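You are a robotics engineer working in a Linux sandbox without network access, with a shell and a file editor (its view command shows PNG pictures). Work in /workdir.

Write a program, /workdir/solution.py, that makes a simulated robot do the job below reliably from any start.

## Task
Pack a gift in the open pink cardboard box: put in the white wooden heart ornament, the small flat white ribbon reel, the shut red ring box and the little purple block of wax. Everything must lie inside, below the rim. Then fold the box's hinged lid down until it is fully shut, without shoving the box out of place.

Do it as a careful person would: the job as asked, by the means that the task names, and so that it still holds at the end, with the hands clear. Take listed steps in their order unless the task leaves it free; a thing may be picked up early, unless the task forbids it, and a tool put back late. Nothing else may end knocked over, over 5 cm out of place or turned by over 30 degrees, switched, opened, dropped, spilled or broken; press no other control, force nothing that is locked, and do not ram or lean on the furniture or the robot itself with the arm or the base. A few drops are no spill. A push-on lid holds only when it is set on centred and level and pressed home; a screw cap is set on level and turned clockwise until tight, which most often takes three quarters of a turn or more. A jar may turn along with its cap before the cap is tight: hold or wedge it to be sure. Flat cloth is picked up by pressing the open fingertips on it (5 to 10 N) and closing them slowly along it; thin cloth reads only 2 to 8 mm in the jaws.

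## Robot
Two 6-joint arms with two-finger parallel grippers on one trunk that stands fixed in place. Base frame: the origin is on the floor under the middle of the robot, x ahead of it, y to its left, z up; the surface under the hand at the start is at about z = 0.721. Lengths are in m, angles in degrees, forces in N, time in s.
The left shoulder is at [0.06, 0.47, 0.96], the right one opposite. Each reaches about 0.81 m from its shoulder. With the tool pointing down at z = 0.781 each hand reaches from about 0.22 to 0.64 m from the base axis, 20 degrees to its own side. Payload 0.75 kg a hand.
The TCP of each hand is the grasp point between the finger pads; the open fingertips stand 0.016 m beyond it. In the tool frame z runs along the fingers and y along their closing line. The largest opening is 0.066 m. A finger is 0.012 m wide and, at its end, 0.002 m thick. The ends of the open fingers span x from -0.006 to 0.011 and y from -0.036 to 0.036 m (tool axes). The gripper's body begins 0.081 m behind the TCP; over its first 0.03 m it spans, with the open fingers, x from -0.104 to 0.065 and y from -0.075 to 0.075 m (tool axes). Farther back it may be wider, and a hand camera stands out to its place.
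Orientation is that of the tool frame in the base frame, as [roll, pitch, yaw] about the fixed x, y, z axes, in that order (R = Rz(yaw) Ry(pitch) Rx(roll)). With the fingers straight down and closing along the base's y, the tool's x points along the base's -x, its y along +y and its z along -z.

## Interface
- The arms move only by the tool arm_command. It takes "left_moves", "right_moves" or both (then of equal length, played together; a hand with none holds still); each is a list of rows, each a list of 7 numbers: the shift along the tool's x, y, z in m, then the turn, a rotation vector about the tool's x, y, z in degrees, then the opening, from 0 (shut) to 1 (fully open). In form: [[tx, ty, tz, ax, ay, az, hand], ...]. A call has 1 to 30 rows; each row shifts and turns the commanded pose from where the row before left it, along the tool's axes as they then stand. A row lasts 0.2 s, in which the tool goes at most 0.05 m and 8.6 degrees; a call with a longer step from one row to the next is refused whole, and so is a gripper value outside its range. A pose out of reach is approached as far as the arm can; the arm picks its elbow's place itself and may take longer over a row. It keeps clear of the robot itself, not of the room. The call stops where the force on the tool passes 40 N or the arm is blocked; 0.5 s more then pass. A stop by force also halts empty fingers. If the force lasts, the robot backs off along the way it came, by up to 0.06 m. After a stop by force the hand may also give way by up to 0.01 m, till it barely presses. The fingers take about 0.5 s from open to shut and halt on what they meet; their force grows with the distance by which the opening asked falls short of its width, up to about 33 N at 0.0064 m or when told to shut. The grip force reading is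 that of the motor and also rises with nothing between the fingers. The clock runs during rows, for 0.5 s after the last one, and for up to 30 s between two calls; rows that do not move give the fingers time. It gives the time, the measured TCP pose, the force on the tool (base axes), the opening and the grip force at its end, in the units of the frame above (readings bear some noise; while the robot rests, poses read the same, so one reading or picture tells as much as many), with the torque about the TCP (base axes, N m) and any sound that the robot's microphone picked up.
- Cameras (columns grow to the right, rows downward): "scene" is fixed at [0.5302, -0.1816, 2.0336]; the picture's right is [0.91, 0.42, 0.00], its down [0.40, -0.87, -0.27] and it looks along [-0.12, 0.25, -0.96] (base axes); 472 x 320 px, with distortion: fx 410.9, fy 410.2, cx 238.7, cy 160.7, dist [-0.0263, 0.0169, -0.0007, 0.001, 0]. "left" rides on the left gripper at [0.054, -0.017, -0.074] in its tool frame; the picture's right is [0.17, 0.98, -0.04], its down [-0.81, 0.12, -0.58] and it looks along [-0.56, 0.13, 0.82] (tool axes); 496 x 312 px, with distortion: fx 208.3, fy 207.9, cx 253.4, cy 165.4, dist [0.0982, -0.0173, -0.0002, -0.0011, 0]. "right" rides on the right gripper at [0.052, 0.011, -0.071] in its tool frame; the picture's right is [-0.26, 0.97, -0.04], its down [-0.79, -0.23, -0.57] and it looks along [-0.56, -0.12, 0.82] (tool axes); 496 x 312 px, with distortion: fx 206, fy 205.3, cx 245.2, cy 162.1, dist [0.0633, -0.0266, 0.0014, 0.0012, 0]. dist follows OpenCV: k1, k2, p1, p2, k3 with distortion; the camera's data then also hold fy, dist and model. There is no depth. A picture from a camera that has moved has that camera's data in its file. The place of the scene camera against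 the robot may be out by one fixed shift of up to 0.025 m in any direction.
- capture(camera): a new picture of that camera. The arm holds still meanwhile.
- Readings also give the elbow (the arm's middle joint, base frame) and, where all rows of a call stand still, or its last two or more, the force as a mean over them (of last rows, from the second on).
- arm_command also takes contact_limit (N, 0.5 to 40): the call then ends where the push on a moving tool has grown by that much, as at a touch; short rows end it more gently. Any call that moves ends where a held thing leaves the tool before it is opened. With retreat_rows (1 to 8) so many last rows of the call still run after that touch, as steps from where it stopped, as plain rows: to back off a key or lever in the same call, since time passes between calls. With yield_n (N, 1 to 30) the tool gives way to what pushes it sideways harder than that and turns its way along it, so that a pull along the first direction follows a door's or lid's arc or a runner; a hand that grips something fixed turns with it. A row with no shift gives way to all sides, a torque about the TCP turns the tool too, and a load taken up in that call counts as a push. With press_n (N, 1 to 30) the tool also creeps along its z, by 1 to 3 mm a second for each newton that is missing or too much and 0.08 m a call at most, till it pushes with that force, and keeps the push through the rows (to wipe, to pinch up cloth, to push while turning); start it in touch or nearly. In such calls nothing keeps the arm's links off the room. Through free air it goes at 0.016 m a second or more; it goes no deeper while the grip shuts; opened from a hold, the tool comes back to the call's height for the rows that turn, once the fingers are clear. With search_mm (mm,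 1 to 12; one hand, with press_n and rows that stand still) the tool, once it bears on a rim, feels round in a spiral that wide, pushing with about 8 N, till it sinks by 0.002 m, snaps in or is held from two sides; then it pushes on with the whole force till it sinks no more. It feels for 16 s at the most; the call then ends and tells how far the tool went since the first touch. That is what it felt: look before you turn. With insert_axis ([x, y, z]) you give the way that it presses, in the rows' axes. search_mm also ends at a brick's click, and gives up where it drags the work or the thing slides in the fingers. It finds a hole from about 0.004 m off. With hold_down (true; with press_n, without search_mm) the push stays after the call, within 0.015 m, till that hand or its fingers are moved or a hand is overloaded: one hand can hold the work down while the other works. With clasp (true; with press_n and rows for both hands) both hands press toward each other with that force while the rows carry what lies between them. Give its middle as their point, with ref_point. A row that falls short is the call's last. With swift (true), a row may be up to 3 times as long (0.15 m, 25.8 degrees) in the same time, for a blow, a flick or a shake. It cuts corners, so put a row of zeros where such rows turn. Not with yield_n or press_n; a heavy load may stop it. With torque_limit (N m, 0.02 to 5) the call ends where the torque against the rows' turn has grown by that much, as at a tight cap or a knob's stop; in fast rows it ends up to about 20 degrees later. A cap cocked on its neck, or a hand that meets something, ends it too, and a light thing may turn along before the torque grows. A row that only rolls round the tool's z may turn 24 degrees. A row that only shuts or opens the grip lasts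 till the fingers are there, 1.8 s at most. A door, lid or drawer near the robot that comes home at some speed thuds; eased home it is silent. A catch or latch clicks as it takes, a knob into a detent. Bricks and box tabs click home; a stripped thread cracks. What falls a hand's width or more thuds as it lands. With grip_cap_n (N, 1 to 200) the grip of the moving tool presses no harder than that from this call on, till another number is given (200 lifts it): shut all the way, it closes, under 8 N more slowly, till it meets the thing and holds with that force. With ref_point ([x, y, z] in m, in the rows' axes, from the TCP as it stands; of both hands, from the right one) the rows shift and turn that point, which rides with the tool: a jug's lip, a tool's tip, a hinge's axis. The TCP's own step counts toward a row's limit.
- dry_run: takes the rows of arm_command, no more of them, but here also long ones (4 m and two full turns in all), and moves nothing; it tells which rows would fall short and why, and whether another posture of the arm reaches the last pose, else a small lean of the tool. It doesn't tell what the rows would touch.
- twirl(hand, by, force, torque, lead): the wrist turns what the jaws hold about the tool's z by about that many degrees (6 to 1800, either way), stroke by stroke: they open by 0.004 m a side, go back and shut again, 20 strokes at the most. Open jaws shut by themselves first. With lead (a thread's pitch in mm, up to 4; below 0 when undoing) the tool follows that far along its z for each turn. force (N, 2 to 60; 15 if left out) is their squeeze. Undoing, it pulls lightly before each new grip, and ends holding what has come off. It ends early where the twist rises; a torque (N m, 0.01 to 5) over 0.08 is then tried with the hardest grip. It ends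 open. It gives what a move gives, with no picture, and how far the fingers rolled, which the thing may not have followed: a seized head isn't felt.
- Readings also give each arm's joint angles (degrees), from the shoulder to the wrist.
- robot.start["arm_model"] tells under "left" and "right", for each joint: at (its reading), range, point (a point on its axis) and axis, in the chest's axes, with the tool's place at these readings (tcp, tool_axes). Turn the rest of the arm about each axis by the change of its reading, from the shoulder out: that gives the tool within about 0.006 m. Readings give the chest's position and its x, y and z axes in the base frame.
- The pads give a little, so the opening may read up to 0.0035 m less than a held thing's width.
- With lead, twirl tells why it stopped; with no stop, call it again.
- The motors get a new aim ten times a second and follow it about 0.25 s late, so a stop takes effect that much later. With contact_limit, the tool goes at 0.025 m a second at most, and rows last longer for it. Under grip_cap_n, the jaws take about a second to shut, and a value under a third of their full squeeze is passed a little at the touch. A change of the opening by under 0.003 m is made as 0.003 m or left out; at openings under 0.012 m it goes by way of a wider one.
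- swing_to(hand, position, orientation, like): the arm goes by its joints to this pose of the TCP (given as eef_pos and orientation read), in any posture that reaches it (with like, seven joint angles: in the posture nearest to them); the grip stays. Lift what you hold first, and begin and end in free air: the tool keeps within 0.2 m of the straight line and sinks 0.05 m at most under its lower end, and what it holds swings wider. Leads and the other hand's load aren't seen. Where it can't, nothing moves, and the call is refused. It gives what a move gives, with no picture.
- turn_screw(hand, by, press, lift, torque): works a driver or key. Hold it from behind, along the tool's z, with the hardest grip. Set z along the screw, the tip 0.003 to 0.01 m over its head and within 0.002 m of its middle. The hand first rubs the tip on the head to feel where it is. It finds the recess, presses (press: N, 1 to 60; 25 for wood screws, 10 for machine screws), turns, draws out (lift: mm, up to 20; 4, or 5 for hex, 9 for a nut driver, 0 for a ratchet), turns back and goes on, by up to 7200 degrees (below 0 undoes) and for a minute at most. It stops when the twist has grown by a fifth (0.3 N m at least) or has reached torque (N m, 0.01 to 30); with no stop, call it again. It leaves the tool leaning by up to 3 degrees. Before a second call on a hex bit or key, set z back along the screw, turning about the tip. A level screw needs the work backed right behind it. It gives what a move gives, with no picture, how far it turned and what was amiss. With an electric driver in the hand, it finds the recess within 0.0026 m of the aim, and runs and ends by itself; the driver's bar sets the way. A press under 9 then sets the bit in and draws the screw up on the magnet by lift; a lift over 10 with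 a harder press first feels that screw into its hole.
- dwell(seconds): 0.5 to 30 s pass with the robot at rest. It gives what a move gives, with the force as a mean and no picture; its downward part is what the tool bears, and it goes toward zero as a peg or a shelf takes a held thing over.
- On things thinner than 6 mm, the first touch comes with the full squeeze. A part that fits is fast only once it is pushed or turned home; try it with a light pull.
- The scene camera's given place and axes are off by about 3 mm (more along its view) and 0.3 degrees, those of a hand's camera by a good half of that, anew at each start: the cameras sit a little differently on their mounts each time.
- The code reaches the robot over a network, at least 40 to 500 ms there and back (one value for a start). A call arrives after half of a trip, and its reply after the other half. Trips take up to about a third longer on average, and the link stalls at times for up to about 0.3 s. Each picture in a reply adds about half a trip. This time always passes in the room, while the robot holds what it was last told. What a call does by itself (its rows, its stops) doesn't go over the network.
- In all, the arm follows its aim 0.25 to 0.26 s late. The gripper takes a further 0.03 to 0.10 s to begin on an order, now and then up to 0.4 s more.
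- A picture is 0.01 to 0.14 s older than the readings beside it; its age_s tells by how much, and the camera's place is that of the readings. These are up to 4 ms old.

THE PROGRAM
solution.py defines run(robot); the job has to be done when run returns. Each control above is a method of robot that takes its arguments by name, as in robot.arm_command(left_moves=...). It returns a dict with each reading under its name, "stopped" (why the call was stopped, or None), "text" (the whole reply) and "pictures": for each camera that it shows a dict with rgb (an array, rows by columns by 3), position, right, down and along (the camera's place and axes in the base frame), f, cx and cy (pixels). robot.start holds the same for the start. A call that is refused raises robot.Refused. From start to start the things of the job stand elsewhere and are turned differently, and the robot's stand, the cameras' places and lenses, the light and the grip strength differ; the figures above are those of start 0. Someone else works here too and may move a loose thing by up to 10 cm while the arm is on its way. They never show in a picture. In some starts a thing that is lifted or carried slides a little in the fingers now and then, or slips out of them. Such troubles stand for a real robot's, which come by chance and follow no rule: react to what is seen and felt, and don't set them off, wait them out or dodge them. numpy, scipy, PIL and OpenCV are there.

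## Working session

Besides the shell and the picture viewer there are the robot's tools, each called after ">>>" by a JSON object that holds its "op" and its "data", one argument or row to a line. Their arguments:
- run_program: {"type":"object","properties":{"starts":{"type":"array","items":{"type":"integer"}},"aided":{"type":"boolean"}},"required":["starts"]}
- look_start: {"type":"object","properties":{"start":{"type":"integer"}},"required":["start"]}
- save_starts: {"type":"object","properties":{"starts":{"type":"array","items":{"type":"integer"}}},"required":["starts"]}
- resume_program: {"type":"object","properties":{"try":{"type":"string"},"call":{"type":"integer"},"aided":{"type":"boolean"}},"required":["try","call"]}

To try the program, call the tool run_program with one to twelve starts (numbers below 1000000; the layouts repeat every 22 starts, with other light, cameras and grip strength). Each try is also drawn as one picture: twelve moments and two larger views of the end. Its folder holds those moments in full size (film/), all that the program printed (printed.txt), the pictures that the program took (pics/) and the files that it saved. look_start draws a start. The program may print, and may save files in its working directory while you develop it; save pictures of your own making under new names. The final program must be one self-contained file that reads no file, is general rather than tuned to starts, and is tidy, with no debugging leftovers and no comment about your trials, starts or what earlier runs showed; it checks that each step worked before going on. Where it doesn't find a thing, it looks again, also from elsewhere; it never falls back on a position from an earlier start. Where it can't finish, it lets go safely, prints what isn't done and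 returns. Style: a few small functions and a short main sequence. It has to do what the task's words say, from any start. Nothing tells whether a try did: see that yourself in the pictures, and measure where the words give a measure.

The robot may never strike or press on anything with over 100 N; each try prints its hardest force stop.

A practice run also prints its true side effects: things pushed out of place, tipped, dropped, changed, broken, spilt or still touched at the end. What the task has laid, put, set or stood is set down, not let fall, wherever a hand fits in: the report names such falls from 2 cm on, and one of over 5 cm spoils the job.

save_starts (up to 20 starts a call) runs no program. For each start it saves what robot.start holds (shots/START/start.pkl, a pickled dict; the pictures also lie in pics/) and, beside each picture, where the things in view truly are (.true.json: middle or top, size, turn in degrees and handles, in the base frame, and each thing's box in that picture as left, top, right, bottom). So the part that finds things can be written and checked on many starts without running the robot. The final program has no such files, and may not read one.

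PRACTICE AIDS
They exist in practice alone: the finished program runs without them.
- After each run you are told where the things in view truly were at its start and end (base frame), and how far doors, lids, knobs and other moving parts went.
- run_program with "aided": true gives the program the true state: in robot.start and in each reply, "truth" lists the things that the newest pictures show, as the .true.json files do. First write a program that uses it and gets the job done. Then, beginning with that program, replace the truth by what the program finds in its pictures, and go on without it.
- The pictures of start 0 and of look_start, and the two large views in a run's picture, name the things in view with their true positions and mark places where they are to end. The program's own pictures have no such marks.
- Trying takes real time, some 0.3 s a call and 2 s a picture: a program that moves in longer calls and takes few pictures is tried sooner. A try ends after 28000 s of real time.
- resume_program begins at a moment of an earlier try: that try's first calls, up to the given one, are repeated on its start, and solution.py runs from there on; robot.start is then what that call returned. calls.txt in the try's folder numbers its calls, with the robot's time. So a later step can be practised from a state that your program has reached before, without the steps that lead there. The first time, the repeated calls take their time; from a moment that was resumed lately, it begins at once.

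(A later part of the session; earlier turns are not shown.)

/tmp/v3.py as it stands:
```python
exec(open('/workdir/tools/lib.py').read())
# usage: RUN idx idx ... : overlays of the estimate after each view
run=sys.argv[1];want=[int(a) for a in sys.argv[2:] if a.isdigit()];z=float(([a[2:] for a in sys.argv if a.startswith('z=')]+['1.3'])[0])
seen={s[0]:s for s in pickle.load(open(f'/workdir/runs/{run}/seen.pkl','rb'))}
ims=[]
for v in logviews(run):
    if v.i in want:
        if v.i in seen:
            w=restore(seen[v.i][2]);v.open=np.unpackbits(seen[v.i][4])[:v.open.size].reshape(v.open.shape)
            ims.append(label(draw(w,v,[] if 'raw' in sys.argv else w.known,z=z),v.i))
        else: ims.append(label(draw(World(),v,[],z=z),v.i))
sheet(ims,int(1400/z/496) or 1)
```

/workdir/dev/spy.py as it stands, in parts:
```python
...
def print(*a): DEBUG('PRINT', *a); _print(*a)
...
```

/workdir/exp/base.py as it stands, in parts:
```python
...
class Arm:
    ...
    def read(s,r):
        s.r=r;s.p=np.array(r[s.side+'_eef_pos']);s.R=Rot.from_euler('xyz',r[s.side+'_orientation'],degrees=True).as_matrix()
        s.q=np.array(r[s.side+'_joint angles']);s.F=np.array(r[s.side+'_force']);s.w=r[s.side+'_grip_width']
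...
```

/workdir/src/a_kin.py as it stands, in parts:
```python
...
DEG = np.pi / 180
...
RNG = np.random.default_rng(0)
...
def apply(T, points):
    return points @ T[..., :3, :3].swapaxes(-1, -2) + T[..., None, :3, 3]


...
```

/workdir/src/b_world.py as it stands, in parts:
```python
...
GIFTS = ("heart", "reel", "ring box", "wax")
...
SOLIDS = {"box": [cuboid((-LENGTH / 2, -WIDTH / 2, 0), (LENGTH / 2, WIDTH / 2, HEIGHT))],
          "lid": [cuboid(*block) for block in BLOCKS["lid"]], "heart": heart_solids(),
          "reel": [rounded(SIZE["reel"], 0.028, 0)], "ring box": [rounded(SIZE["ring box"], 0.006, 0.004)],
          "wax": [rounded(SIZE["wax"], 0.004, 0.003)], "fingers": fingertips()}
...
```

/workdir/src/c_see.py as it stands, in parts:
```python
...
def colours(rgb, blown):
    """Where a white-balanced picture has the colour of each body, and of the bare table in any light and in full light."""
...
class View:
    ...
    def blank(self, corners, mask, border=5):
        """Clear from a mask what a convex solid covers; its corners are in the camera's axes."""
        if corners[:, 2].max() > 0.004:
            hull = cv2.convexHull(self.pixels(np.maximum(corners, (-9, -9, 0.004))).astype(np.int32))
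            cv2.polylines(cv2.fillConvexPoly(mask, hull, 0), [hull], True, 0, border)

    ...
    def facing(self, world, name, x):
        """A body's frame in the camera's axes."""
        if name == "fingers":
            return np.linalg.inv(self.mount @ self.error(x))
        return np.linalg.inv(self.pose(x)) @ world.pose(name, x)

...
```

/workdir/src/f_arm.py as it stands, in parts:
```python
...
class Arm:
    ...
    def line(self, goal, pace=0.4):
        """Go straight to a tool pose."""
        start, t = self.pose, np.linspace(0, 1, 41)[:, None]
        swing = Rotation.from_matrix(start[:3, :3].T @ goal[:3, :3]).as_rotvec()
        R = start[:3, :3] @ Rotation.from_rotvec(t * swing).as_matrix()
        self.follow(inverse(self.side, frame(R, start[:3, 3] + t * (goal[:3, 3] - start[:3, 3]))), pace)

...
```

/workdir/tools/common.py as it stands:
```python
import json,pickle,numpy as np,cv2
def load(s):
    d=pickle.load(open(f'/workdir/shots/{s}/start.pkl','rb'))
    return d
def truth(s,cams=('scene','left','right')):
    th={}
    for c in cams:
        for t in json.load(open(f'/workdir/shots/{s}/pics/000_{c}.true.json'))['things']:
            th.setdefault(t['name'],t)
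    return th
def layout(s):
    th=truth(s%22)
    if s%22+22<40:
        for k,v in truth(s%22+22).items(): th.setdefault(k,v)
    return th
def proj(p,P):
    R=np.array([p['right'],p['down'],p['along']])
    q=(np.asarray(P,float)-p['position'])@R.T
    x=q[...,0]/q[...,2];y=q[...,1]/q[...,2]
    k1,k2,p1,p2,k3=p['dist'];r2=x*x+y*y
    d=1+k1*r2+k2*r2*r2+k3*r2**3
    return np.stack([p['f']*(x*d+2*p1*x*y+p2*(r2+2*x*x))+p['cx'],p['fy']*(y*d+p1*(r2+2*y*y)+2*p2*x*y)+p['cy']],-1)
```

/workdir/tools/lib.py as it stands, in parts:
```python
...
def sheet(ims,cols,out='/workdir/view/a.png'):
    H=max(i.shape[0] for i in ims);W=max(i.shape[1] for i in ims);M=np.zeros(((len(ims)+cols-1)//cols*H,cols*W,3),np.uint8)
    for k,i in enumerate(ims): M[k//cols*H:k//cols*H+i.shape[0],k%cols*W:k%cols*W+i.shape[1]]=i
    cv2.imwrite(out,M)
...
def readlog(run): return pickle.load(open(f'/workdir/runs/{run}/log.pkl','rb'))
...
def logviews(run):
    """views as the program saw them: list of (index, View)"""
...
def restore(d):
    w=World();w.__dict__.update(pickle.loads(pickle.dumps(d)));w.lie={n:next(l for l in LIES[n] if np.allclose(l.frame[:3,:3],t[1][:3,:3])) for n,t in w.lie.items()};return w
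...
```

>>> {"op": "run_program", "data": {
  "starts": [14,19,21,28,34,36],
  "aided": true
}}

```text
start 14: the program ran to its end; ended at 1099 s after 439 calls; force stops 0; side effects: none; picture: runs/021_start14/film.png
truly, at the start (base frame, m): heart ornament middle [0.403, -0.208, 0.763], turned -142.0 degrees; shoe box middle [0.445, 0.147, 0.77], turned -163.0 degrees; ribbon reel middle [0.335, -0.058, 0.729], turned -149.0 degrees; ring box middle [0.29, 0.052, 0.732], turned 159.0 degrees; wax melt middle [0.267, 0.142, 0.729], turned 56.0 degrees; shoe box lid middle [0.498, -0.031, 0.964], turned to 105.0 degrees (shut 0.0, open 105.0); punch lever middle [0.359, -0.391, 0.92], turned to -0.0 degrees (shut 0.0, open 35.0); punch ram middle [0.355, -0.342, 0.81], slid to -0.0 (shut 0.0, open 0.016); leather punch press middle [0.358, -0.38, 0.783], turned 5.0 degrees; label printer lid middle [0.475, -0.272, 0.792], turned to -0.0 degrees (shut 0.0, open 105.0)
truly, at the end (base frame, m): heart ornament middle [0.421, 0.229, 0.749], turned -144.0 degrees; shoe box middle [0.444, 0.146, 0.77], turned -163.0 degrees; ribbon reel middle [0.488, 0.085, 0.733], turned -138.0 degrees; ring box middle [0.474, 0.164, 0.736], turned -175.0 degrees; shoe box lid middle [0.498, -0.032, 0.964], turned to 105.0 degrees (shut 0.0, open 105.0); punch lever middle [0.36, -0.391, 0.92], turned to -0.0 degrees (shut 0.0, open 35.0); punch ram middle [0.355, -0.342, 0.81], slid to -0.0 (shut 0.0, open 0.016)
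truly, parts that move: shoe box lid turns from 0 (shut) to 105 (open) degrees: 105 at the start, 105 to 105 on the way, 105 at the end; punch lever turns from 0 (shut) to 35 (open) degrees: -0 at the start, -0 to -0 on the way, -0 at the end; punch ram slides from 0 (shut) to 16 (open) mm: -0 at the start, -0 to -0 on the way, -0 at the end; label printer lid turns from 0 (shut) to 105 (open) degrees: -0 at the start, -0 to -0 on the way, -0 at the end; ring box lid turns from 0 (shut) to 105 (open) degrees: -0 at the start, -0 to -0 on the way, -0 at the end; counting money box lid turns from 0 (shut) to 105 (open) degrees: -0 at the start, -0 to -0 on the way, -0 at the end; label printer print button slides from 0 (shut) to 3 (open) mm: -0 at the start, -0 to -0 on the way, -0 at the end; label printer power button slides from 0 (shut) to 3 (open) mm: -0 at the start, -0 to -0 on the way, -0 at the end
Trouble: the lid does not stand open
Trouble: the heart slipped out of the fingers
Trouble: the lid does not stand open
Trouble: not packed: heart
Trouble: the wax is not where it was set down
Trouble: not packed: wax
Trouble: not packed: wax
Trouble: not packed: wax
Not done: the lid is open, and these are not known to be packed: wax

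start 19: the program ran to its end; ended at 1315 s after 422 calls; force stops 0; side effects: none; picture: runs/021_start19/film.png
truly, at the start (base frame, m): heart ornament middle [0.313, -0.206, 0.766], turned 82.0 degrees; shoe box middle [0.583, -0.049, 0.772], turned 4.0 degrees; ribbon reel middle [0.328, -0.037, 0.731], turned -72.0 degrees; ring box middle [0.313, 0.078, 0.734], turned -17.0 degrees; wax melt middle [0.366, -0.097, 0.731], turned 90.0 degrees; shoe box lid middle [0.569, 0.125, 0.969], turned to 100.6 degrees (shut 0.0, open 105.0); punch lever middle [0.317, -0.438, 0.922], turned to -0.0 degrees (shut 0.0, open 35.0); punch ram middle [0.319, -0.39, 0.812], slid to -0.0 (shut 0.0, open 0.016); label printer lid middle [0.447, -0.358, 0.794], turned to -0.0 degrees (shut 0.0, open 105.0); leather punch press middle [0.317, -0.427, 0.785], turned -3.0 degrees; label printer middle [0.447, -0.384, 0.755], turned -1.0 degrees
truly, at the end (base frame, m): heart ornament middle [0.582, 0.011, 0.77], turned -160.0 degrees; shoe box middle [0.583, -0.051, 0.772], turned 5.0 degrees; ribbon reel middle [0.63, -0.06, 0.735], turned -176.0 degrees; ring box middle [0.598, -0.12, 0.738], turned -97.0 degrees; wax melt middle [0.552, -0.113, 0.735], turned -86.0 degrees; shoe box lid middle [0.583, -0.058, 0.83], turned to 3.3 degrees (shut 0.0, open 105.0); punch lever middle [0.317, -0.438, 0.922], turned to -0.0 degrees (shut 0.0, open 35.0); punch ram middle [0.319, -0.39, 0.812], slid to -0.0 (shut 0.0, open 0.016)
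truly, parts that move: shoe box lid turns from 0 (shut) to 105 (open) degrees: 100.6 at the start, 3.3 to 100.8 on the way, 3.3 at the end; punch lever turns from 0 (shut) to 35 (open) degrees: -0 at the start, -0 to -0 on the way, -0 at the end; punch ram slides from 0 (shut) to 16 (open) mm: -0 at the start, -0 to -0 on the way, -0 at the end; label printer lid turns from 0 (shut) to 105 (open) degrees: -0 at the start, -0 to -0 on the way, -0 at the end; ring box lid turns from 0 (shut) to 105 (open) degrees: -0 at the start, -0 to -0 on the way, -0 at the end; counting money box lid turns from 0 (shut) to 105 (open) degrees: -0 at the start, -0 to -0 on the way, -0 at the end; bobble remover power slides from 0 (shut) to 14 (open) mm: -0 at the start, -0 to -0 on the way, -0 at the end; counting money box clear button slides from 0 (shut) to 3 (open) mm: -0 at the start, -0 to -0 on the way, -0 at the end
Trouble: the box has moved
Trouble: the box has moved
Trouble: the wax is not where it was
Trouble: the lid is not shut
Trouble: the lid is not shut
Trouble: the lid is not shut
Not done: the gifts are packed, but the lid is not fully shut

start 21: the program ran to its end; ended at 581 s after 245 calls; force stops 0; side effects: none; picture: runs/021_start21/film.png
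truly, at the start (base frame, m): heart ornament middle [0.388, -0.209, 0.76], turned 98.0 degrees; shoe box middle [0.517, -0.033, 0.766], turned 16.0 degrees; ribbon reel middle [0.331, 0.071, 0.726], turned -47.0 degrees; ring box middle [0.291, -0.131, 0.729], turned 86.0 degrees; wax melt middle [0.301, -0.036, 0.726], turned 67.0 degrees; shoe box lid middle [0.466, 0.145, 0.961], turned to 105.0 degrees (shut 0.0, open 105.0); punch lever middle [0.3, -0.437, 0.916], turned to -0.0 degrees (shut 0.0, open 35.0); punch ram middle [0.302, -0.388, 0.807], slid to -0.0 (shut 0.0, open 0.016)
truly, at the end (base frame, m): heart ornament middle [0.489, 0.023, 0.764], turned -161.0 degrees; shoe box middle [0.518, -0.031, 0.766], turned 16.0 degrees; ribbon reel middle [0.553, -0.022, 0.73], turned -15.0 degrees; ring box middle [0.549, -0.096, 0.733], turned -89.0 degrees; wax melt middle [0.5, -0.098, 0.73], turned -179.0 degrees; shoe box lid middle [0.52, -0.038, 0.815], turned to -0.0 degrees (shut 0.0, open 105.0); punch lever middle [0.3, -0.437, 0.916], turned to -0.0 degrees (shut 0.0, open 35.0)
truly, parts that move: shoe box lid turns from 0 (shut) to 105 (open) degrees: 105 at the start, -0 to 105 on the way, -0 at the end; punch lever turns from 0 (shut) to 35 (open) degrees: -0 at the start, -0 to -0 on the way, -0 at the end; punch ram slides from 0 (shut) to 16 (open) mm: -0 at the start, -0 to -0 on the way, -0 at the end; ring box lid turns from 0 (shut) to 105 (open) degrees: -0 at the start, -0 to -0 on the way, -0 at the end; label printer lid turns from 0 (shut) to 105 (open) degrees: -0 at the start, -0 to -0 on the way, -0 at the end; counting money box lid turns from 0 (shut) to 105 (open) degrees: -0 at the start, -0 to -0 on the way,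 -0 at the end; bobble remover power slides from 0 (shut) to 14 (open) mm: -0 at the start, -0 to -0 on the way, -0 at the end; cordless clothes steamer power slides from 0 (shut) to 14 (open) mm: 0 at the start, 0 to 0 on the way, 0 at the end
Trouble: the box has moved
Trouble: the box has moved

start 28: the program ran to its end; ended at 545 s after 251 calls; force stops 0; side effects: none; picture: runs/021_start28/film.png
truly, at the start (base frame, m): heart ornament middle [0.696, -0.197, 0.768], turned -151.0 degrees; shoe box middle [0.606, 0.147, 0.774], turned 164.0 degrees; ribbon reel middle [0.41, 0.03, 0.734], turned 61.0 degrees; ring box middle [0.434, -0.058, 0.737], turned 177.0 degrees; wax melt middle [0.592, -0.168, 0.734], turned 46.0 degrees; shoe box lid middle [0.56, -0.013, 0.973], turned to 97.7 degrees (shut 0.0, open 105.0)
truly, at the end (base frame, m): shoe box middle [0.606, 0.149, 0.774], turned 164.0 degrees; shoe box lid middle [0.608, 0.156, 0.823], turned to -0.0 degrees (shut 0.0, open 105.0)
truly, parts that move: shoe box lid turns from 0 (shut) to 105 (open) degrees: 97.7 at the start, -0 to 97.8 on the way, -0 at the end; ring box lid turns from 0 (shut) to 105 (open) degrees: -0 at the start, -0 to -0 on the way, -0 at the end; left armrest turns from 0 (shut) to 90 (open) degrees: -0 at the start, -0 to -0 on the way, -0 at the end; punch lever turns from 0 (shut) to 35 (open) degrees: -0 at the start, -0 to -0 on the way, -0 at the end; punch ram slides from 0 (shut) to 16 (open) mm: -0 at the start, -0 to -0 on the way, -0 at the end; label printer lid turns from 0 (shut) to 105 (open) degrees: -0 at the start, -0 to -0 on the way, -0 at the end; counting money box lid turns from 0 (shut) to 105 (open) degrees: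 -0 at the start, -0 to -0 on the way, -0 at the end; label printer print button slides from 0 (shut) to 3 (open) mm: -0 at the start, -0 to -0 on the way, -0 at the end

start 34: the program ran to its end; ended at 436 s after 195 calls; force stops 0; side effects: none; picture: runs/021_start34/film.png
truly, at the start (base frame, m): heart ornament middle [0.353, -0.048, 0.763], turned 62.0 degrees; shoe box middle [0.597, 0.075, 0.769], turned 156.0 degrees; ribbon reel middle [0.363, 0.095, 0.729], turned -2.0 degrees; ring box middle [0.339, 0.185, 0.732], turned 44.0 degrees; wax melt middle [0.367, 0.263, 0.729], turned -85.0 degrees; shoe box lid middle [0.523, -0.095, 0.964], turned to 105.0 degrees (shut 0.0, open 105.0); punch lever middle [0.335, -0.273, 0.919], turned to -0.0 degrees (shut 0.0, open 35.0); punch ram middle [0.34, -0.225, 0.81], slid to -0.0 (shut 0.0, open 0.016)
truly, at the end (base frame, m): shoe box middle [0.597, 0.075, 0.769], turned 156.0 degrees; shoe box lid middle [0.6, 0.081, 0.818], turned to -0.0 degrees (shut 0.0, open 105.0); punch lever middle [0.335, -0.273, 0.919], turned to -0.0 degrees (shut 0.0, open 35.0)
truly, parts that move: shoe box lid turns from 0 (shut) to 105 (open) degrees: 105 at the start, -0 to 105 on the way, -0 at the end; punch lever turns from 0 (shut) to 35 (open) degrees: -0 at the start, -0 to -0 on the way, -0 at the end; punch ram slides from 0 (shut) to 16 (open) mm: -0 at the start, -0 to -0 on the way, -0 at the end; ring box lid turns from 0 (shut) to 105 (open) degrees: -0 at the start, -0 to -0 on the way, -0 at the end; label printer lid turns from 0 (shut) to 105 (open) degrees: -0 at the start, -0 to -0 on the way, -0 at the end; counting money box lid turns from 0 (shut) to 105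 (open) degrees: -0 at the start, -0 to -0 on the way, -0 at the end; label printer print button slides from 0 (shut) to 3 (open) mm: -0 at the start, -0 to -0 on the way, -0 at the end; label printer power button slides from 0 (shut) to 3 (open) mm: -0 at the start, -0 to -0 on the way, -0 at the end

start 36: the program ran to its end; ended at 588 s after 239 calls; force stops 0; side effects: none; picture: runs/021_start36/film.png
truly, at the start (base frame, m): heart ornament middle [0.403, -0.208, 0.763], turned -142.0 degrees; shoe box middle [0.445, 0.147, 0.77], turned -163.0 degrees; ribbon reel middle [0.335, -0.058, 0.729], turned -149.0 degrees; ring box middle [0.29, 0.052, 0.732], turned 159.0 degrees; wax melt middle [0.267, 0.142, 0.729], turned 56.0 degrees; shoe box lid middle [0.498, -0.031, 0.964], turned to 105.0 degrees (shut 0.0, open 105.0); punch lever middle [0.359, -0.391, 0.92], turned to -0.0 degrees (shut 0.0, open 35.0); punch ram middle [0.355, -0.342, 0.81], slid to -0.0 (shut 0.0, open 0.016); leather punch press middle [0.358, -0.38, 0.783], turned 5.0 degrees; label printer lid middle [0.475, -0.272, 0.792], turned to -0.0 degrees (shut 0.0, open 105.0)
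truly, at the end (base frame, m): shoe box middle [0.443, 0.149, 0.77], turned -163.0 degrees; shoe box lid middle [0.441, 0.155, 0.819], turned to -0.0 degrees (shut 0.0, open 105.0); punch lever middle [0.359, -0.391, 0.92], turned to -0.0 degrees (shut 0.0, open 35.0); punch ram middle [0.355, -0.342, 0.81], slid to -0.0 (shut 0.0, open 0.016)
truly, parts that move: shoe box lid turns from 0 (shut) to 105 (open) degrees: 105 at the start, -0 to 105 on the way, -0 at the end; punch lever turns from 0 (shut) to 35 (open) degrees: -0 at the start, -0 to -0 on the way, -0 at the end; punch ram slides from 0 (shut) to 16 (open) mm: -0 at the start, -0 to -0 on the way, -0 at the end; label printer lid turns from 0 (shut) to 105 (open) degrees: -0 at the start, -0 to -0 on the way, -0 at the end; ring box lid turns from 0 (shut) to 105 (open) degrees: -0 at the start, -0 to -0 on the way, -0 at the end; counting money box lid turns from 0 (shut) to 105 (open) degrees: -0 at the start, -0 to -0 on the way, -0 at the end; label printer print button slides from 0 (shut) to 3 (open) mm: -0 at the start, -0 to -0 on the way, -0 at the end; label printer power button slides from 0 (shut) to 3 (open) mm: -0 at the start, -0 to -0 on the way, -0 at the end
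Trouble: the box has moved
```

```bash
cd /workdir; for s in 19 21 36; do echo == $s; grep -B1 "PRINT.*\(moved\|where\)\|TRUE.*box" runs/021_start$s/notes.txt | grep -v "^--\|route\|PRINT" | cut -c1-110 | tail -n +2; done; echo; grep -A70 "stroke cost" runs/021_start19/notes.txt | grep -v "route" | cut -c1-110 | sed -n '1,48p' | grep -v "strayed"
```

```text
== 19
[62] strayed? box [  2.9  -18.94  -0.22] 3.75 2.27
[108] strayed? box [  3.75 -19.22   0.38] 3.67 2.11
[162] see r box:0.64 wax:0.01 lid 96.0
[203] at place [0.42 0.28 1.46] 0.0233
[204] TRUE hear 582 11 770 -160 0; box 583 -51 772 5 0; ribb 630 -60 735 -176 0; ring 598 -120 738 -97 0; wax 
== 21
[99] strayed? box [-18.89  59.93   0.57] 3.48 1.8
[102] strayed? box [ 16.31 -58.23  -0.58] 8.02 2.79
[235] TRUE box 517 -31 766 16 0; ribb 553 -22 730 -15 0; wax  500 -99 730 -179 0; lid 1
== 36
[81] at place [ 2.36 -0.98  4.22] 0.0536
[82] TRUE hear 452 77 767 14 0; box 443 149 770 -163 0; ribb 458 228 733 -61 0
[103] strayed? box [-6.2  10.22  0.  ] 2.54 -0.043

[231] stroke cost 0.593
[231] stroke left [ 0.28  0.25 -0.05  3.6   0.81 -2.68  0.16 -0.01] [108.64   7.  ]
[236] TRUE lid 83
[236] lid 83.2 [ 1.83  1.31 -0.1 ] [-17.5, 11.7, -6.0]
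[237] TRUE lid 57
[237] lid 57.8 [-1.4  -0.72 -1.28] [-19.1, 18.1, -4.0]
[238] TRUE lid 3
[238] lid 32.4 [-0.27 -1.08  1.24] [-21.9, 22.6, -0.9]
[239] lid 7 [-1.13 -0.07  0.53] [6.5, -6.6, 5.2]
[243] gauge 75
[243] see s lid:0.05 box:0.64 hear:0.19 reel:0.07 ring:0.05 wax:0.02 lid 75.0
[245] see r lid:0.16 box:0.42 hear:0.08 reel:0.06 ring:0.03 wax:0.01 fing:0.73 lid 75.0
[245] gauge 75
[245] see r lid:0.17 box:0.43 hear:0.09 reel:0.06 ring:0.03 wax:0.01 fing:0.73 lid 75.0
[245] stroke cost 0.673
[245] stroke left [ 0.28  0.25 -0.05  3.53  0.96 -2.41  0.09 -0.01] [86.  7.]
[250] lid 59.7 [-0.62 -0.5  -1.1 ] [-19.1, 17.5, -4.0]
[251] lid 33.3 [-0.83 -0.64  0.25] [-21.2, 20.6, -0.4]
[252] lid 7 [-1.91 -1.19 -1.3 ] [2.0, -0.6, 4.6]
[256] gauge 76.5
[256] see s lid:0.04 box:0.57 hear:0.21 reel:0.21 ring:0.04 wax:0.02 lid 76.5
[258] see r lid:0.04 box:0.43 hear:0.09 reel:0.06 ring:0.01 wax:0.00 fing:0.78 lid 76.5
[258] gauge 76.5
[258] see r lid:0.05 box:0.44 hear:0.08 reel:0.07 ring:0.01 wax:0.00 fing:0.78 lid 76.5
[258] stroke cost 0.676
[258] stroke left [ 0.28  0.25 -0.06  3.52  0.95 -2.54  0.08 -0.01] [87.5  7. ]
[263] lid 60.7 [-0.15 -1.93 -1.99] [-20.0, 16.9, -5.3]
[264] lid 33.8 [-0.51  0.59 -1.11] [-21.2, 22.5, 0.0]
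[265] lid 7 [-0.42  1.32 -1.64] [5.8, -6.5, 4.2]
[269] gauge 76.5
[269] see s lid:0.05 box:0.60 hear:0.18 reel:0.17 ring:0.04 wax:0.04 lid 76.5
[271] see r lid:0.08 box:0.53 hear:0.09 reel:0.11 ring:0.07 wax:0.03 fing:0.62 lid 76.5
[271] gauge 72
[271] see r lid:0.08 box:0.54 hear:0.09 reel:0.11 ring:0.07 wax:0.02 fing:0.62 lid 72.0
[271] stroke cost 0.698
[271] stroke left [ 0.28  0.25 -0.06  3.6   0.91 -2.76  0.13 -0.01] [83.  7.]
[276] lid 57.7 [-1.13 -0.46 -1.12] [-19.1, 18.4, -4.8]
[277] lid 32.3 [ 0.37  1.4  -1.87] [-21.2, 21.8, 0.6]
[278] lid 7 [-3.81 -0.2  -6.73] [2.8, -3.5, 4.8]
[282] gauge 76.5
[282] see s lid:0.04 box:0.60 hear:0.18 reel:0.10 ring:0.06 wax:0.02 lid 76.5
[284] see r lid:0.09 box:0.55 hear:0.12 reel:0.08 ring:0.03 wax:0.01 fing:0.66 lid 76.5
[284] gauge 75
[284] see r lid:0.08 box:0.56 hear:0.11 reel:0.08 ring:0.03 wax:0.01 fing:0.66 lid 75.0
[284] stroke cost 0.68
[284] stroke left [ 0.28  0.25 -0.05 -2.81  0.98 -2.77  0.04 -0.03] [86.  7.]
[289] lid 59.7 [-0.01 -0.1   1.01] [-21.0, 17.3, -6.3]
[290] lid 33.3 [ 0.44 -0.58  1.91] [-12.8, 12.8, 1.5]
```

```bash
cd /workdir; grep " see \|guess\|lid is" runs/021_start19/notes.txt | cut -c1-100 | head -22; python3 /tmp/v3.py 021_start19 62 243 245 258 z=1.3
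```

```text
[13] guess 94 [ 0.58 -0.05  1.65] 2.24 -2.75
[13] guess 94 [ 0.58 -0.05  4.79] 3.85 6.97
[13] guess 98 [ 0.58 -0.05  1.65] 1.58 -3.53
[13] guess 98 [ 0.58 -0.05  4.79] 4.48 8.04
[13] guess 102 [ 0.58 -0.05  1.65] 1.69 -3.88
[13] guess 102 [ 0.58 -0.07  4.79] 3.74 7.81
[13] guess 105 [ 0.58 -0.05  1.65] 1.71 -3.89
[13] guess 105 [ 0.58 -0.06  4.79] 2.15 5.96
[16] see l box:0.78 wax:0.74 ring:0.87 fing:0.83 lid 96.3
[18] see l box:0.70 lid:0.00 wax:0.75 ring:0.79 fing:0.83 lid 96.1
[20] see l box:0.77 lid:0.71 wax:0.72 fing:0.70 lid 101.2
[22] see l box:0.70 lid:0.44 wax:0.75 fing:0.82 lid 100.8
[25] see r box:0.77 lid:0.78 fing:0.79 lid 100.7
[27] see r box:0.75 lid:0.77 wax:0.79 ring:0.90 fing:0.67 lid 100.6
[30] see r box:0.77 lid:0.81 fing:0.61 lid 100.6
[33] see r box:0.75 lid:0.77 wax:0.80 ring:0.89 fing:0.37 lid 100.6
[33] see r box:0.75 lid:0.77 wax:0.80 ring:0.89 fing:0.37 lid 100.6
[33] lid is at 100
[36] see r box:0.68 wax:0.80 reel:0.86 hear:0.82 fing:0.70 lid 100.5
[39] see r wax:0.79 reel:0.87 hear:0.75 lid 100.5
[48] see r box:0.79 lid 100.5
[60] see r box:0.77 ring:0.85 reel:0.80 hear:0.79 fing:0.61 lid 100.5
```

View /workdir/view/a.png

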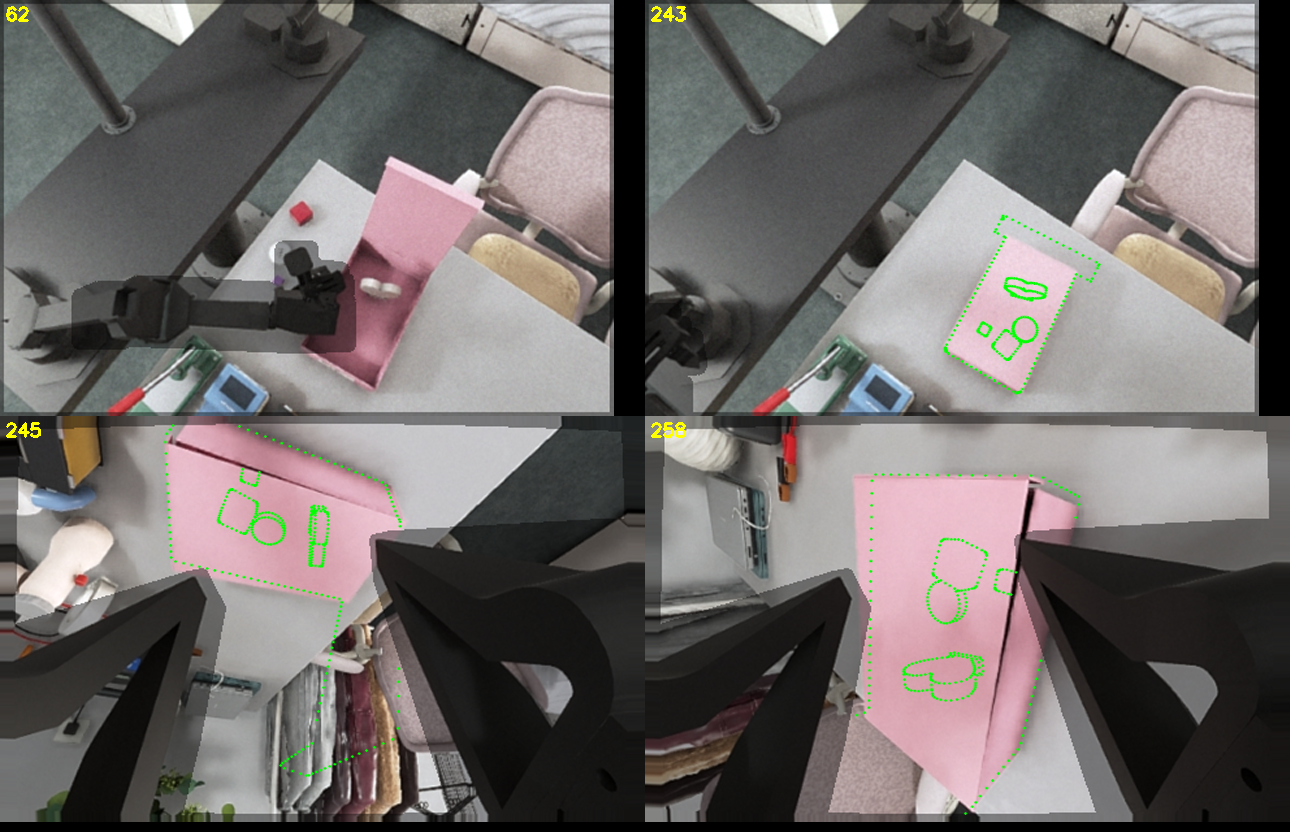

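```bash
cd /workdir; cat > /tmp/t45.py <<'E'
exec(open('/workdir/tools/lib.py').read())
runs=[r.split('/')[-1] for r in sorted(glob.glob('/workdir/runs/01[6-9]_*')+glob.glob('/workdir/runs/021_*')) if '019_start14' not in r][int(sys.argv[1])::2]
D={}
for run in runs:
    seen={s[0]:s for s in pickle.load(open(f'/workdir/runs/{run}/seen.pkl','rb'))};log=readlog(run);lid=None;L={}
    for i,(n,k,r) in enumerate(log):
        for t in r.get('truth',[]):
            if t['name']=='shoe box lid': lid=t['now']
        L[i]=lid
    out=[]
    for v in logviews(run):
        if v.i not in seen: continue
        w=restore(seen[v.i][2]);w.x[1]=L[v.i]*DEG;v.open&=np.unpackbits(seen[v.i][4])[:v.open.size].reshape(v.open.shape)
        def cov(names):
            m=np.ones_like(v.open)
            for n in names:
                for c in SOLIDS[n]: v.blank(apply(v.facing(w,n,w.x),c),m,1)
            return m==0
        a,b,g=cov(['lid']),cov(['box']),cov([n for n in w.known if n in GIFTS])
        ok=(v.open>0)&~ndimage.binary_dilation(g,iterations=5)
        r_,g_,b_=np.moveaxis(np.log(np.maximum(cv2.GaussianBlur(v.rgb,(0,0),.7),.03)),-1,0);F=np.dstack([r_-g_,b_-g_,g_,v.colours['lid']])
        S=[]
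        for m in (ndimage.binary_erosion(a,iterations=4),ndimage.binary_erosion(b&~a,iterations=4),~ndimage.binary_dilation(a|b,iterations=5)&ndimage.binary_dilation(a|b,iterations=40)):
            p=F[m&ok];S.append(p[RNG.choice(len(p),300)] if len(p)>500 else None)
        out.append((v.i,v.camera,L[v.i],S))
    D[run]=out
    s=[(S[0][:,3].mean(),i,c[0],l,np.median(S[0],0)[:3]) for i,c,l,S in out if S[0] is not None];s.sort(key=lambda x:x[0])
    print(run,' | '.join(f'{x[0]:.2f} {x[1]}{x[2]} {x[3]:.0f} {x[4]}' for x in s[:2]),'n<.7:',sum(x[0]<.7 for x in s),'/',len(s),flush=True)
pickle.dump(D,open(f'/tmp/pink{sys.argv[1]}.pkl','wb'))
E
export OMP_NUM_THREADS=1; (for p in 0 1; do python3 /tmp/t45.py $p > /tmp/o$p.txt 2>&1 & done; wait); cat /tmp/o0.txt /tmp/o1.txt
```

```text
016_start0 0.96 3s 98 [ 0.18  0.04 -0.11] | 0.98 236s 98 [ 0.18  0.04 -0.08] n<.7: 0 / 46
016_start11 0.00 25r 102 [-0.   -0.   -0.91] | 0.97 248s 102 [ 0.44  0.07 -0.74] n<.7: 1 / 36
016_start2 0.55 149l 105 [ 0.37  0.05 -0.46] | 0.60 152l 105 [ 0.16  0.06 -0.2 ] n<.7: 2 / 31
017_start0 0.98 3s 98 [ 0.18  0.04 -0.11] | 0.99 161s 3 [ 0.17  0.04 -0.07] n<.7: 0 / 23
017_start16 0.53 81r 105 [ 0.28  0.07 -0.  ] | 0.94 73r 105 [0.22 0.07 0.19] n<.7: 1 / 41
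017_start6 0.98 365l 98 [0.16 0.07 0.08] | 0.99 3s 98 [ 0.44  0.1  -0.47] n<.7: 0 / 101
018_start10 0.91 34r 100 [ 0.5   0.11 -0.59] | 0.96 56l 100 [ 0.23  0.15 -0.01] n<.7: 0 / 36
018_start14 0.00 71l 105 [0.09 0.04 0.15] | 0.00 182l 105 [0.07 0.04 0.13] n<.7: 39 / 69
018_start5 0.79 9l 100 [0.31 0.09 0.01] | 0.95 123l 100 [ 0.49  0.11 -0.56] n<.7: 0 / 18
019_start13 0.94 169s 105 [0.22 0.04 0.02] | 0.99 3s 105 [ 0.32  0.03 -0.39] n<.7: 0 / 29
019_start18 1.00 3s 102 [ 0.36  0.15 -0.29] | 1.00 5l 102 [ 0.39  0.12 -0.58] n<.7: 0 / 38
019_start4 0.16 9l 105 [ 0.06  0.04 -1.95] | 0.79 37l 105 [ 0.29  0.1  -0.35] n<.7: 1 / 31
021_start19 0.00 68l 101 [0.12 0.04 0.11] | 0.42 334s 3 [0.14 0.06 0.06] n<.7: 15 / 68
021_start28 0.25 86l 98 [0.03 0.01 0.06] | 0.97 217s 98 [0.22 0.05 0.07] n<.7: 1 / 31
021_start36 1.00 15l 105 [ 0.38  0.18 -0.32] | 1.00 17l 105 [ 0.35  0.18 -0.31] n<.7: 0 / 34
016_start1 0.93 198l 105 [ 0.5   0.1  -0.73] | 0.99 3s 105 [0.24 0.08 0.11] n<.7: 0 / 31
016_start15 0.30 352l 102 [ 0.    0.03 -0.24] | 0.99 3s 102 [ 0.37  0.08 -0.2 ] n<.7: 1 / 116
016_start8 0.00 77l 99 [ 0.    0.02 -0.28] | 0.99 7l 99 [ 0.37  0.14 -0.39] n<.7: 1 / 35
017_start15 0.95 13l 102 [ 0.36  0.08 -0.37] | 0.99 201r 3 [0.38 0.12 0.04] n<.7: 0 / 29
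017_start20 1.00 3s 98 [ 0.26  0.05 -0.02] | 1.00 5l 98 [ 0.24  0.08 -0.06] n<.7: 0 / 59
017_start9 1.00 218l -0 [ 0.37  0.09 -0.28] | 1.00 3s 101 [ 0.39  0.11 -0.25] n<.7: 0 / 25
018_start12 0.99 20r 105 [ 0.35  0.08 -0.25] | 1.00 3s 105 [ 0.39  0.04 -0.42] n<.7: 0 / 23
018_start4 0.77 40l 105 [ 0.26  0.1  -0.28] | 0.83 50l 105 [ 0.28  0.1  -0.16] n<.7: 0 / 31
018_start7 0.88 169r 105 [0.16 0.05 0.04] | 0.94 230r 105 [0.16 0.05 0.1 ] n<.7: 0 / 52
019_start17 1.00 3s 105 [ 0.33  0.11 -0.16] | 1.00 5l 105 [ 0.33  0.11 -0.23] n<.7: 0 / 28
019_start3 1.00 3s 105 [ 0.35  0.14 -0.25] | 1.00 5l 105 [ 0.36  0.13 -0.29] n<.7: 0 / 122
021_start14 0.00 15l 105 [0.07 0.04 0.2 ] | 0.00 37l 105 [0.07 0.04 0.15] n<.7: 60 / 108
021_start21 0.98 19l 105 [ 0.37  0.09 -0.26] | 0.98 215s 105 [ 0.31  0.09 -0.11] n<.7: 0 / 29
021_start34 1.00 15l 105 [ 0.42  0.06 -0.52] | 1.00 17l 105 [ 0.41  0.05 -0.58] n<.7: 0 / 25
```

```bash
cd /workdir; cat > /tmp/t46.py <<'E'
exec(open('/workdir/tools/lib.py').read())
D={**pickle.load(open('/tmp/pink0.pkl','rb')),**pickle.load(open('/tmp/pink1.pkl','rb'))}
P=np.vstack([S[k] for o in D.values() for *_,S in o for k in(0,1) if S[k] is not None]);N=np.vstack([S[2] for o in D.values() for *_,S in o if S[2] is not None])
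ims=[]
for a,b,ra,rb,sel in((0,2,(-.1,.5),(-1.2,.4),lambda X:(X[:,1]>-.06)&(X[:,1]<.7*X[:,0]+.03)),(0,1,(-.1,.5),(-.15,.25),lambda X:X[:,2]>-.1),(0,1,(-.1,1.1),(-.3,.5),lambda X:X[:,2]<-.1)):
    H=[np.log1p(np.histogram2d(X[sel(X),b],X[sel(X),a],120,[rb,ra])[0]) for X in(P,N)]
    im=cv2.resize(np.clip(np.dstack([H[1],H[1],H[0]])*40,0,255).astype(np.uint8)[::-1],(450,450),interpolation=0)
    for x in np.arange(0,ra[1],.1): u=int((x-ra[0])/(ra[1]-ra[0])*450);cv2.line(im,(u,0),(u,450),(60,60,60));cv2.putText(im,f'{x:.1f}',(u,445),0,.35,(0,255,255))
    for y in np.arange(np.ceil(rb[0]*10)/10,rb[1],.1): u=int((rb[1]-y)/(rb[1]-rb[0])*450);cv2.putText(im,f'{y:.1f}',(0,u),0,.35,(0,255,255));cv2.line(im,(25,u),(450,u),(40,40,40))
    ims.append(im)
sheet(ims,3)
E
python3 /tmp/t46.py
```

```text
(no output)
```

View /workdir/view/a.png

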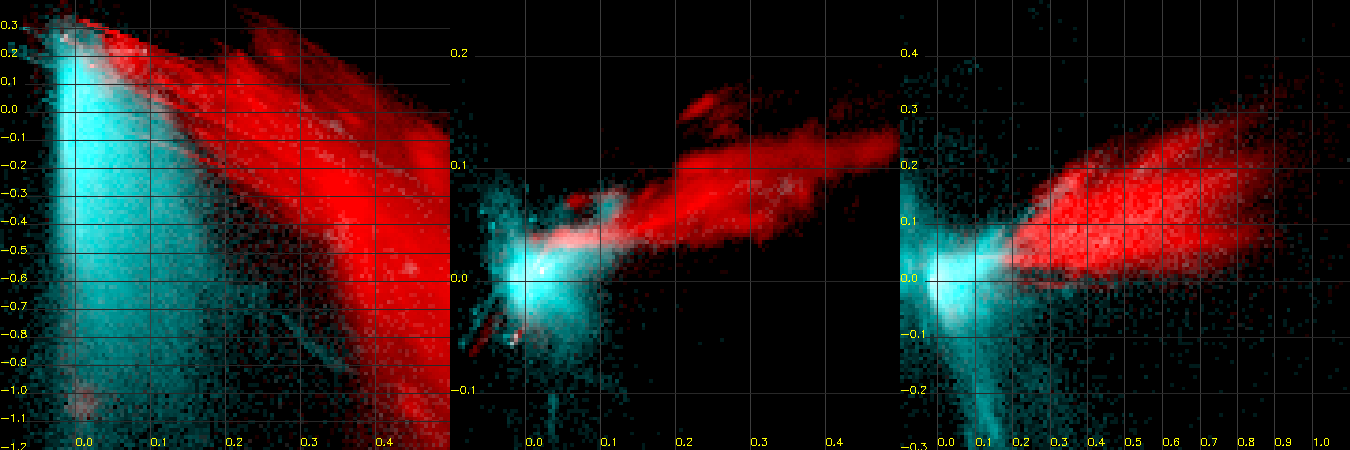

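```bash
cd /workdir; grep "TRUE.*\(hear\|wax\)\|locate [hw]\|plan \|PRINT\|lid is\|at place" runs/021_start14/notes.txt | cut -c1-100 | awk '{k=$2 $3; if (k==p && $2=="TRUE") {l=$0} else {if(l)print l; l=""; print}; p=k}' | sed -n '2,60p'
```

```text
[13] locate wax [0.27 0.14 1.02] [2.0, 1.1]
[31] lid is at 0
[31] PRINT Trouble: the lid does not stand open
[33] locate wax [0.27 0.13 0.99] [1.9, 1.1]
[51] lid is at 105
[51] locate wax [0.27 0.14 0.94] [13.0, 4.4]
[51] locate heart [ 0.4  -0.21  0.65] [9.9, 0.1, 0.9, 0.8]
[51] plan heart right 0.661 0.294 30
[62] TRUE hear 576 -126 741 -9 105
[62] PRINT Trouble: the heart slipped out of the fingers
[63] TRUE hear 576 -127 732 -9 91
[66] locate wax [0.27 0.13 1.  ] [1.9, 1.1]
[84] lid is at 0
[84] PRINT Trouble: the lid does not stand open
[86] locate wax [0.27 0.14 1.01] [1.9, 1.1]
[103] lid is at 105
[103] locate wax [0.27 0.14 0.96] [9.6, 2.6]
[103] locate heart [ 0.41 -0.58  1.85] [2.0, 5.4, 1.8, 2.0]
[103] plan reel left 0.131 0.035 20
[128] at place [0.62 0.41 1.  ] 0.0542
[132] plan ring box left 0.167 0.0502 10
[154] at place [ 0.27 -0.23  1.27] 0.047
[158] plan wax left 0.261 0.0794 0
[171] TRUE wax  264 146 849 56 0
[180] TRUE wax  422 217 733 47 1
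[180] at place [0.39 1.74 3.74] 0.023
[190] PRINT Trouble: not packed: heart
[210] lid is at 105
[210] locate heart [ 0.85 -0.43  2.66] [1.0, 6.9, 1.1, 1.1]
[210] plan heart right 0.176 0.508 30
[224] TRUE hear 573 -130 850 -11 91
[233] TRUE hear 322 -82 732 30 91
[233] at place [0.36 1.15 3.4 ] 0.049
[234] TRUE hear 323 -80 732 29 91
[237] plan heart left 0.138 0.545 10
[252] TRUE hear 326 -80 857 30 91
[261] TRUE hear 426 222 757 -149 68; ring 474 164 736 -175 0; wax  424 215 737 48 21
[261] at place [ 4.   -4.17  5.13] 0.049
[262] TRUE hear 421 229 749 -144 90; wax  421 218 733 46 0
[269] locate heart [0.44 0.3  0.16] [0.5, 7.5, 0.8, 0.4]
[283] locate wax None [0.0, 0.0]
[283] PRINT Trouble: the wax is not where it was set down
[285] locate wax None [0.0, 0.0]
[303] lid is at 106
[303] locate wax None [0.0, 0.0]
[321] lid is at 105
[321] locate wax None [0.0, 0.0]
[321] locate wax None [0.0, 0.0]
[330] locate heart [0.41 0.23 3.01] [1.9, 9.2, 1.3, 1.7]
[336] PRINT Trouble: not packed: wax
[338] locate wax None [0.0, 0.0]
[355] lid is at 105
[355] locate wax None [0.0, 0.0]
[373] lid is at 105
[373] locate wax None [0.0, 0.0]
[373] locate wax None [0.0, 0.0]
[382] locate heart [0.43 0.24 1.87] [2.1, 7.8, 3.7, 3.5]
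[388] PRINT Trouble: not packed: wax
[390] locate wax None [0.0, 0.0]
```

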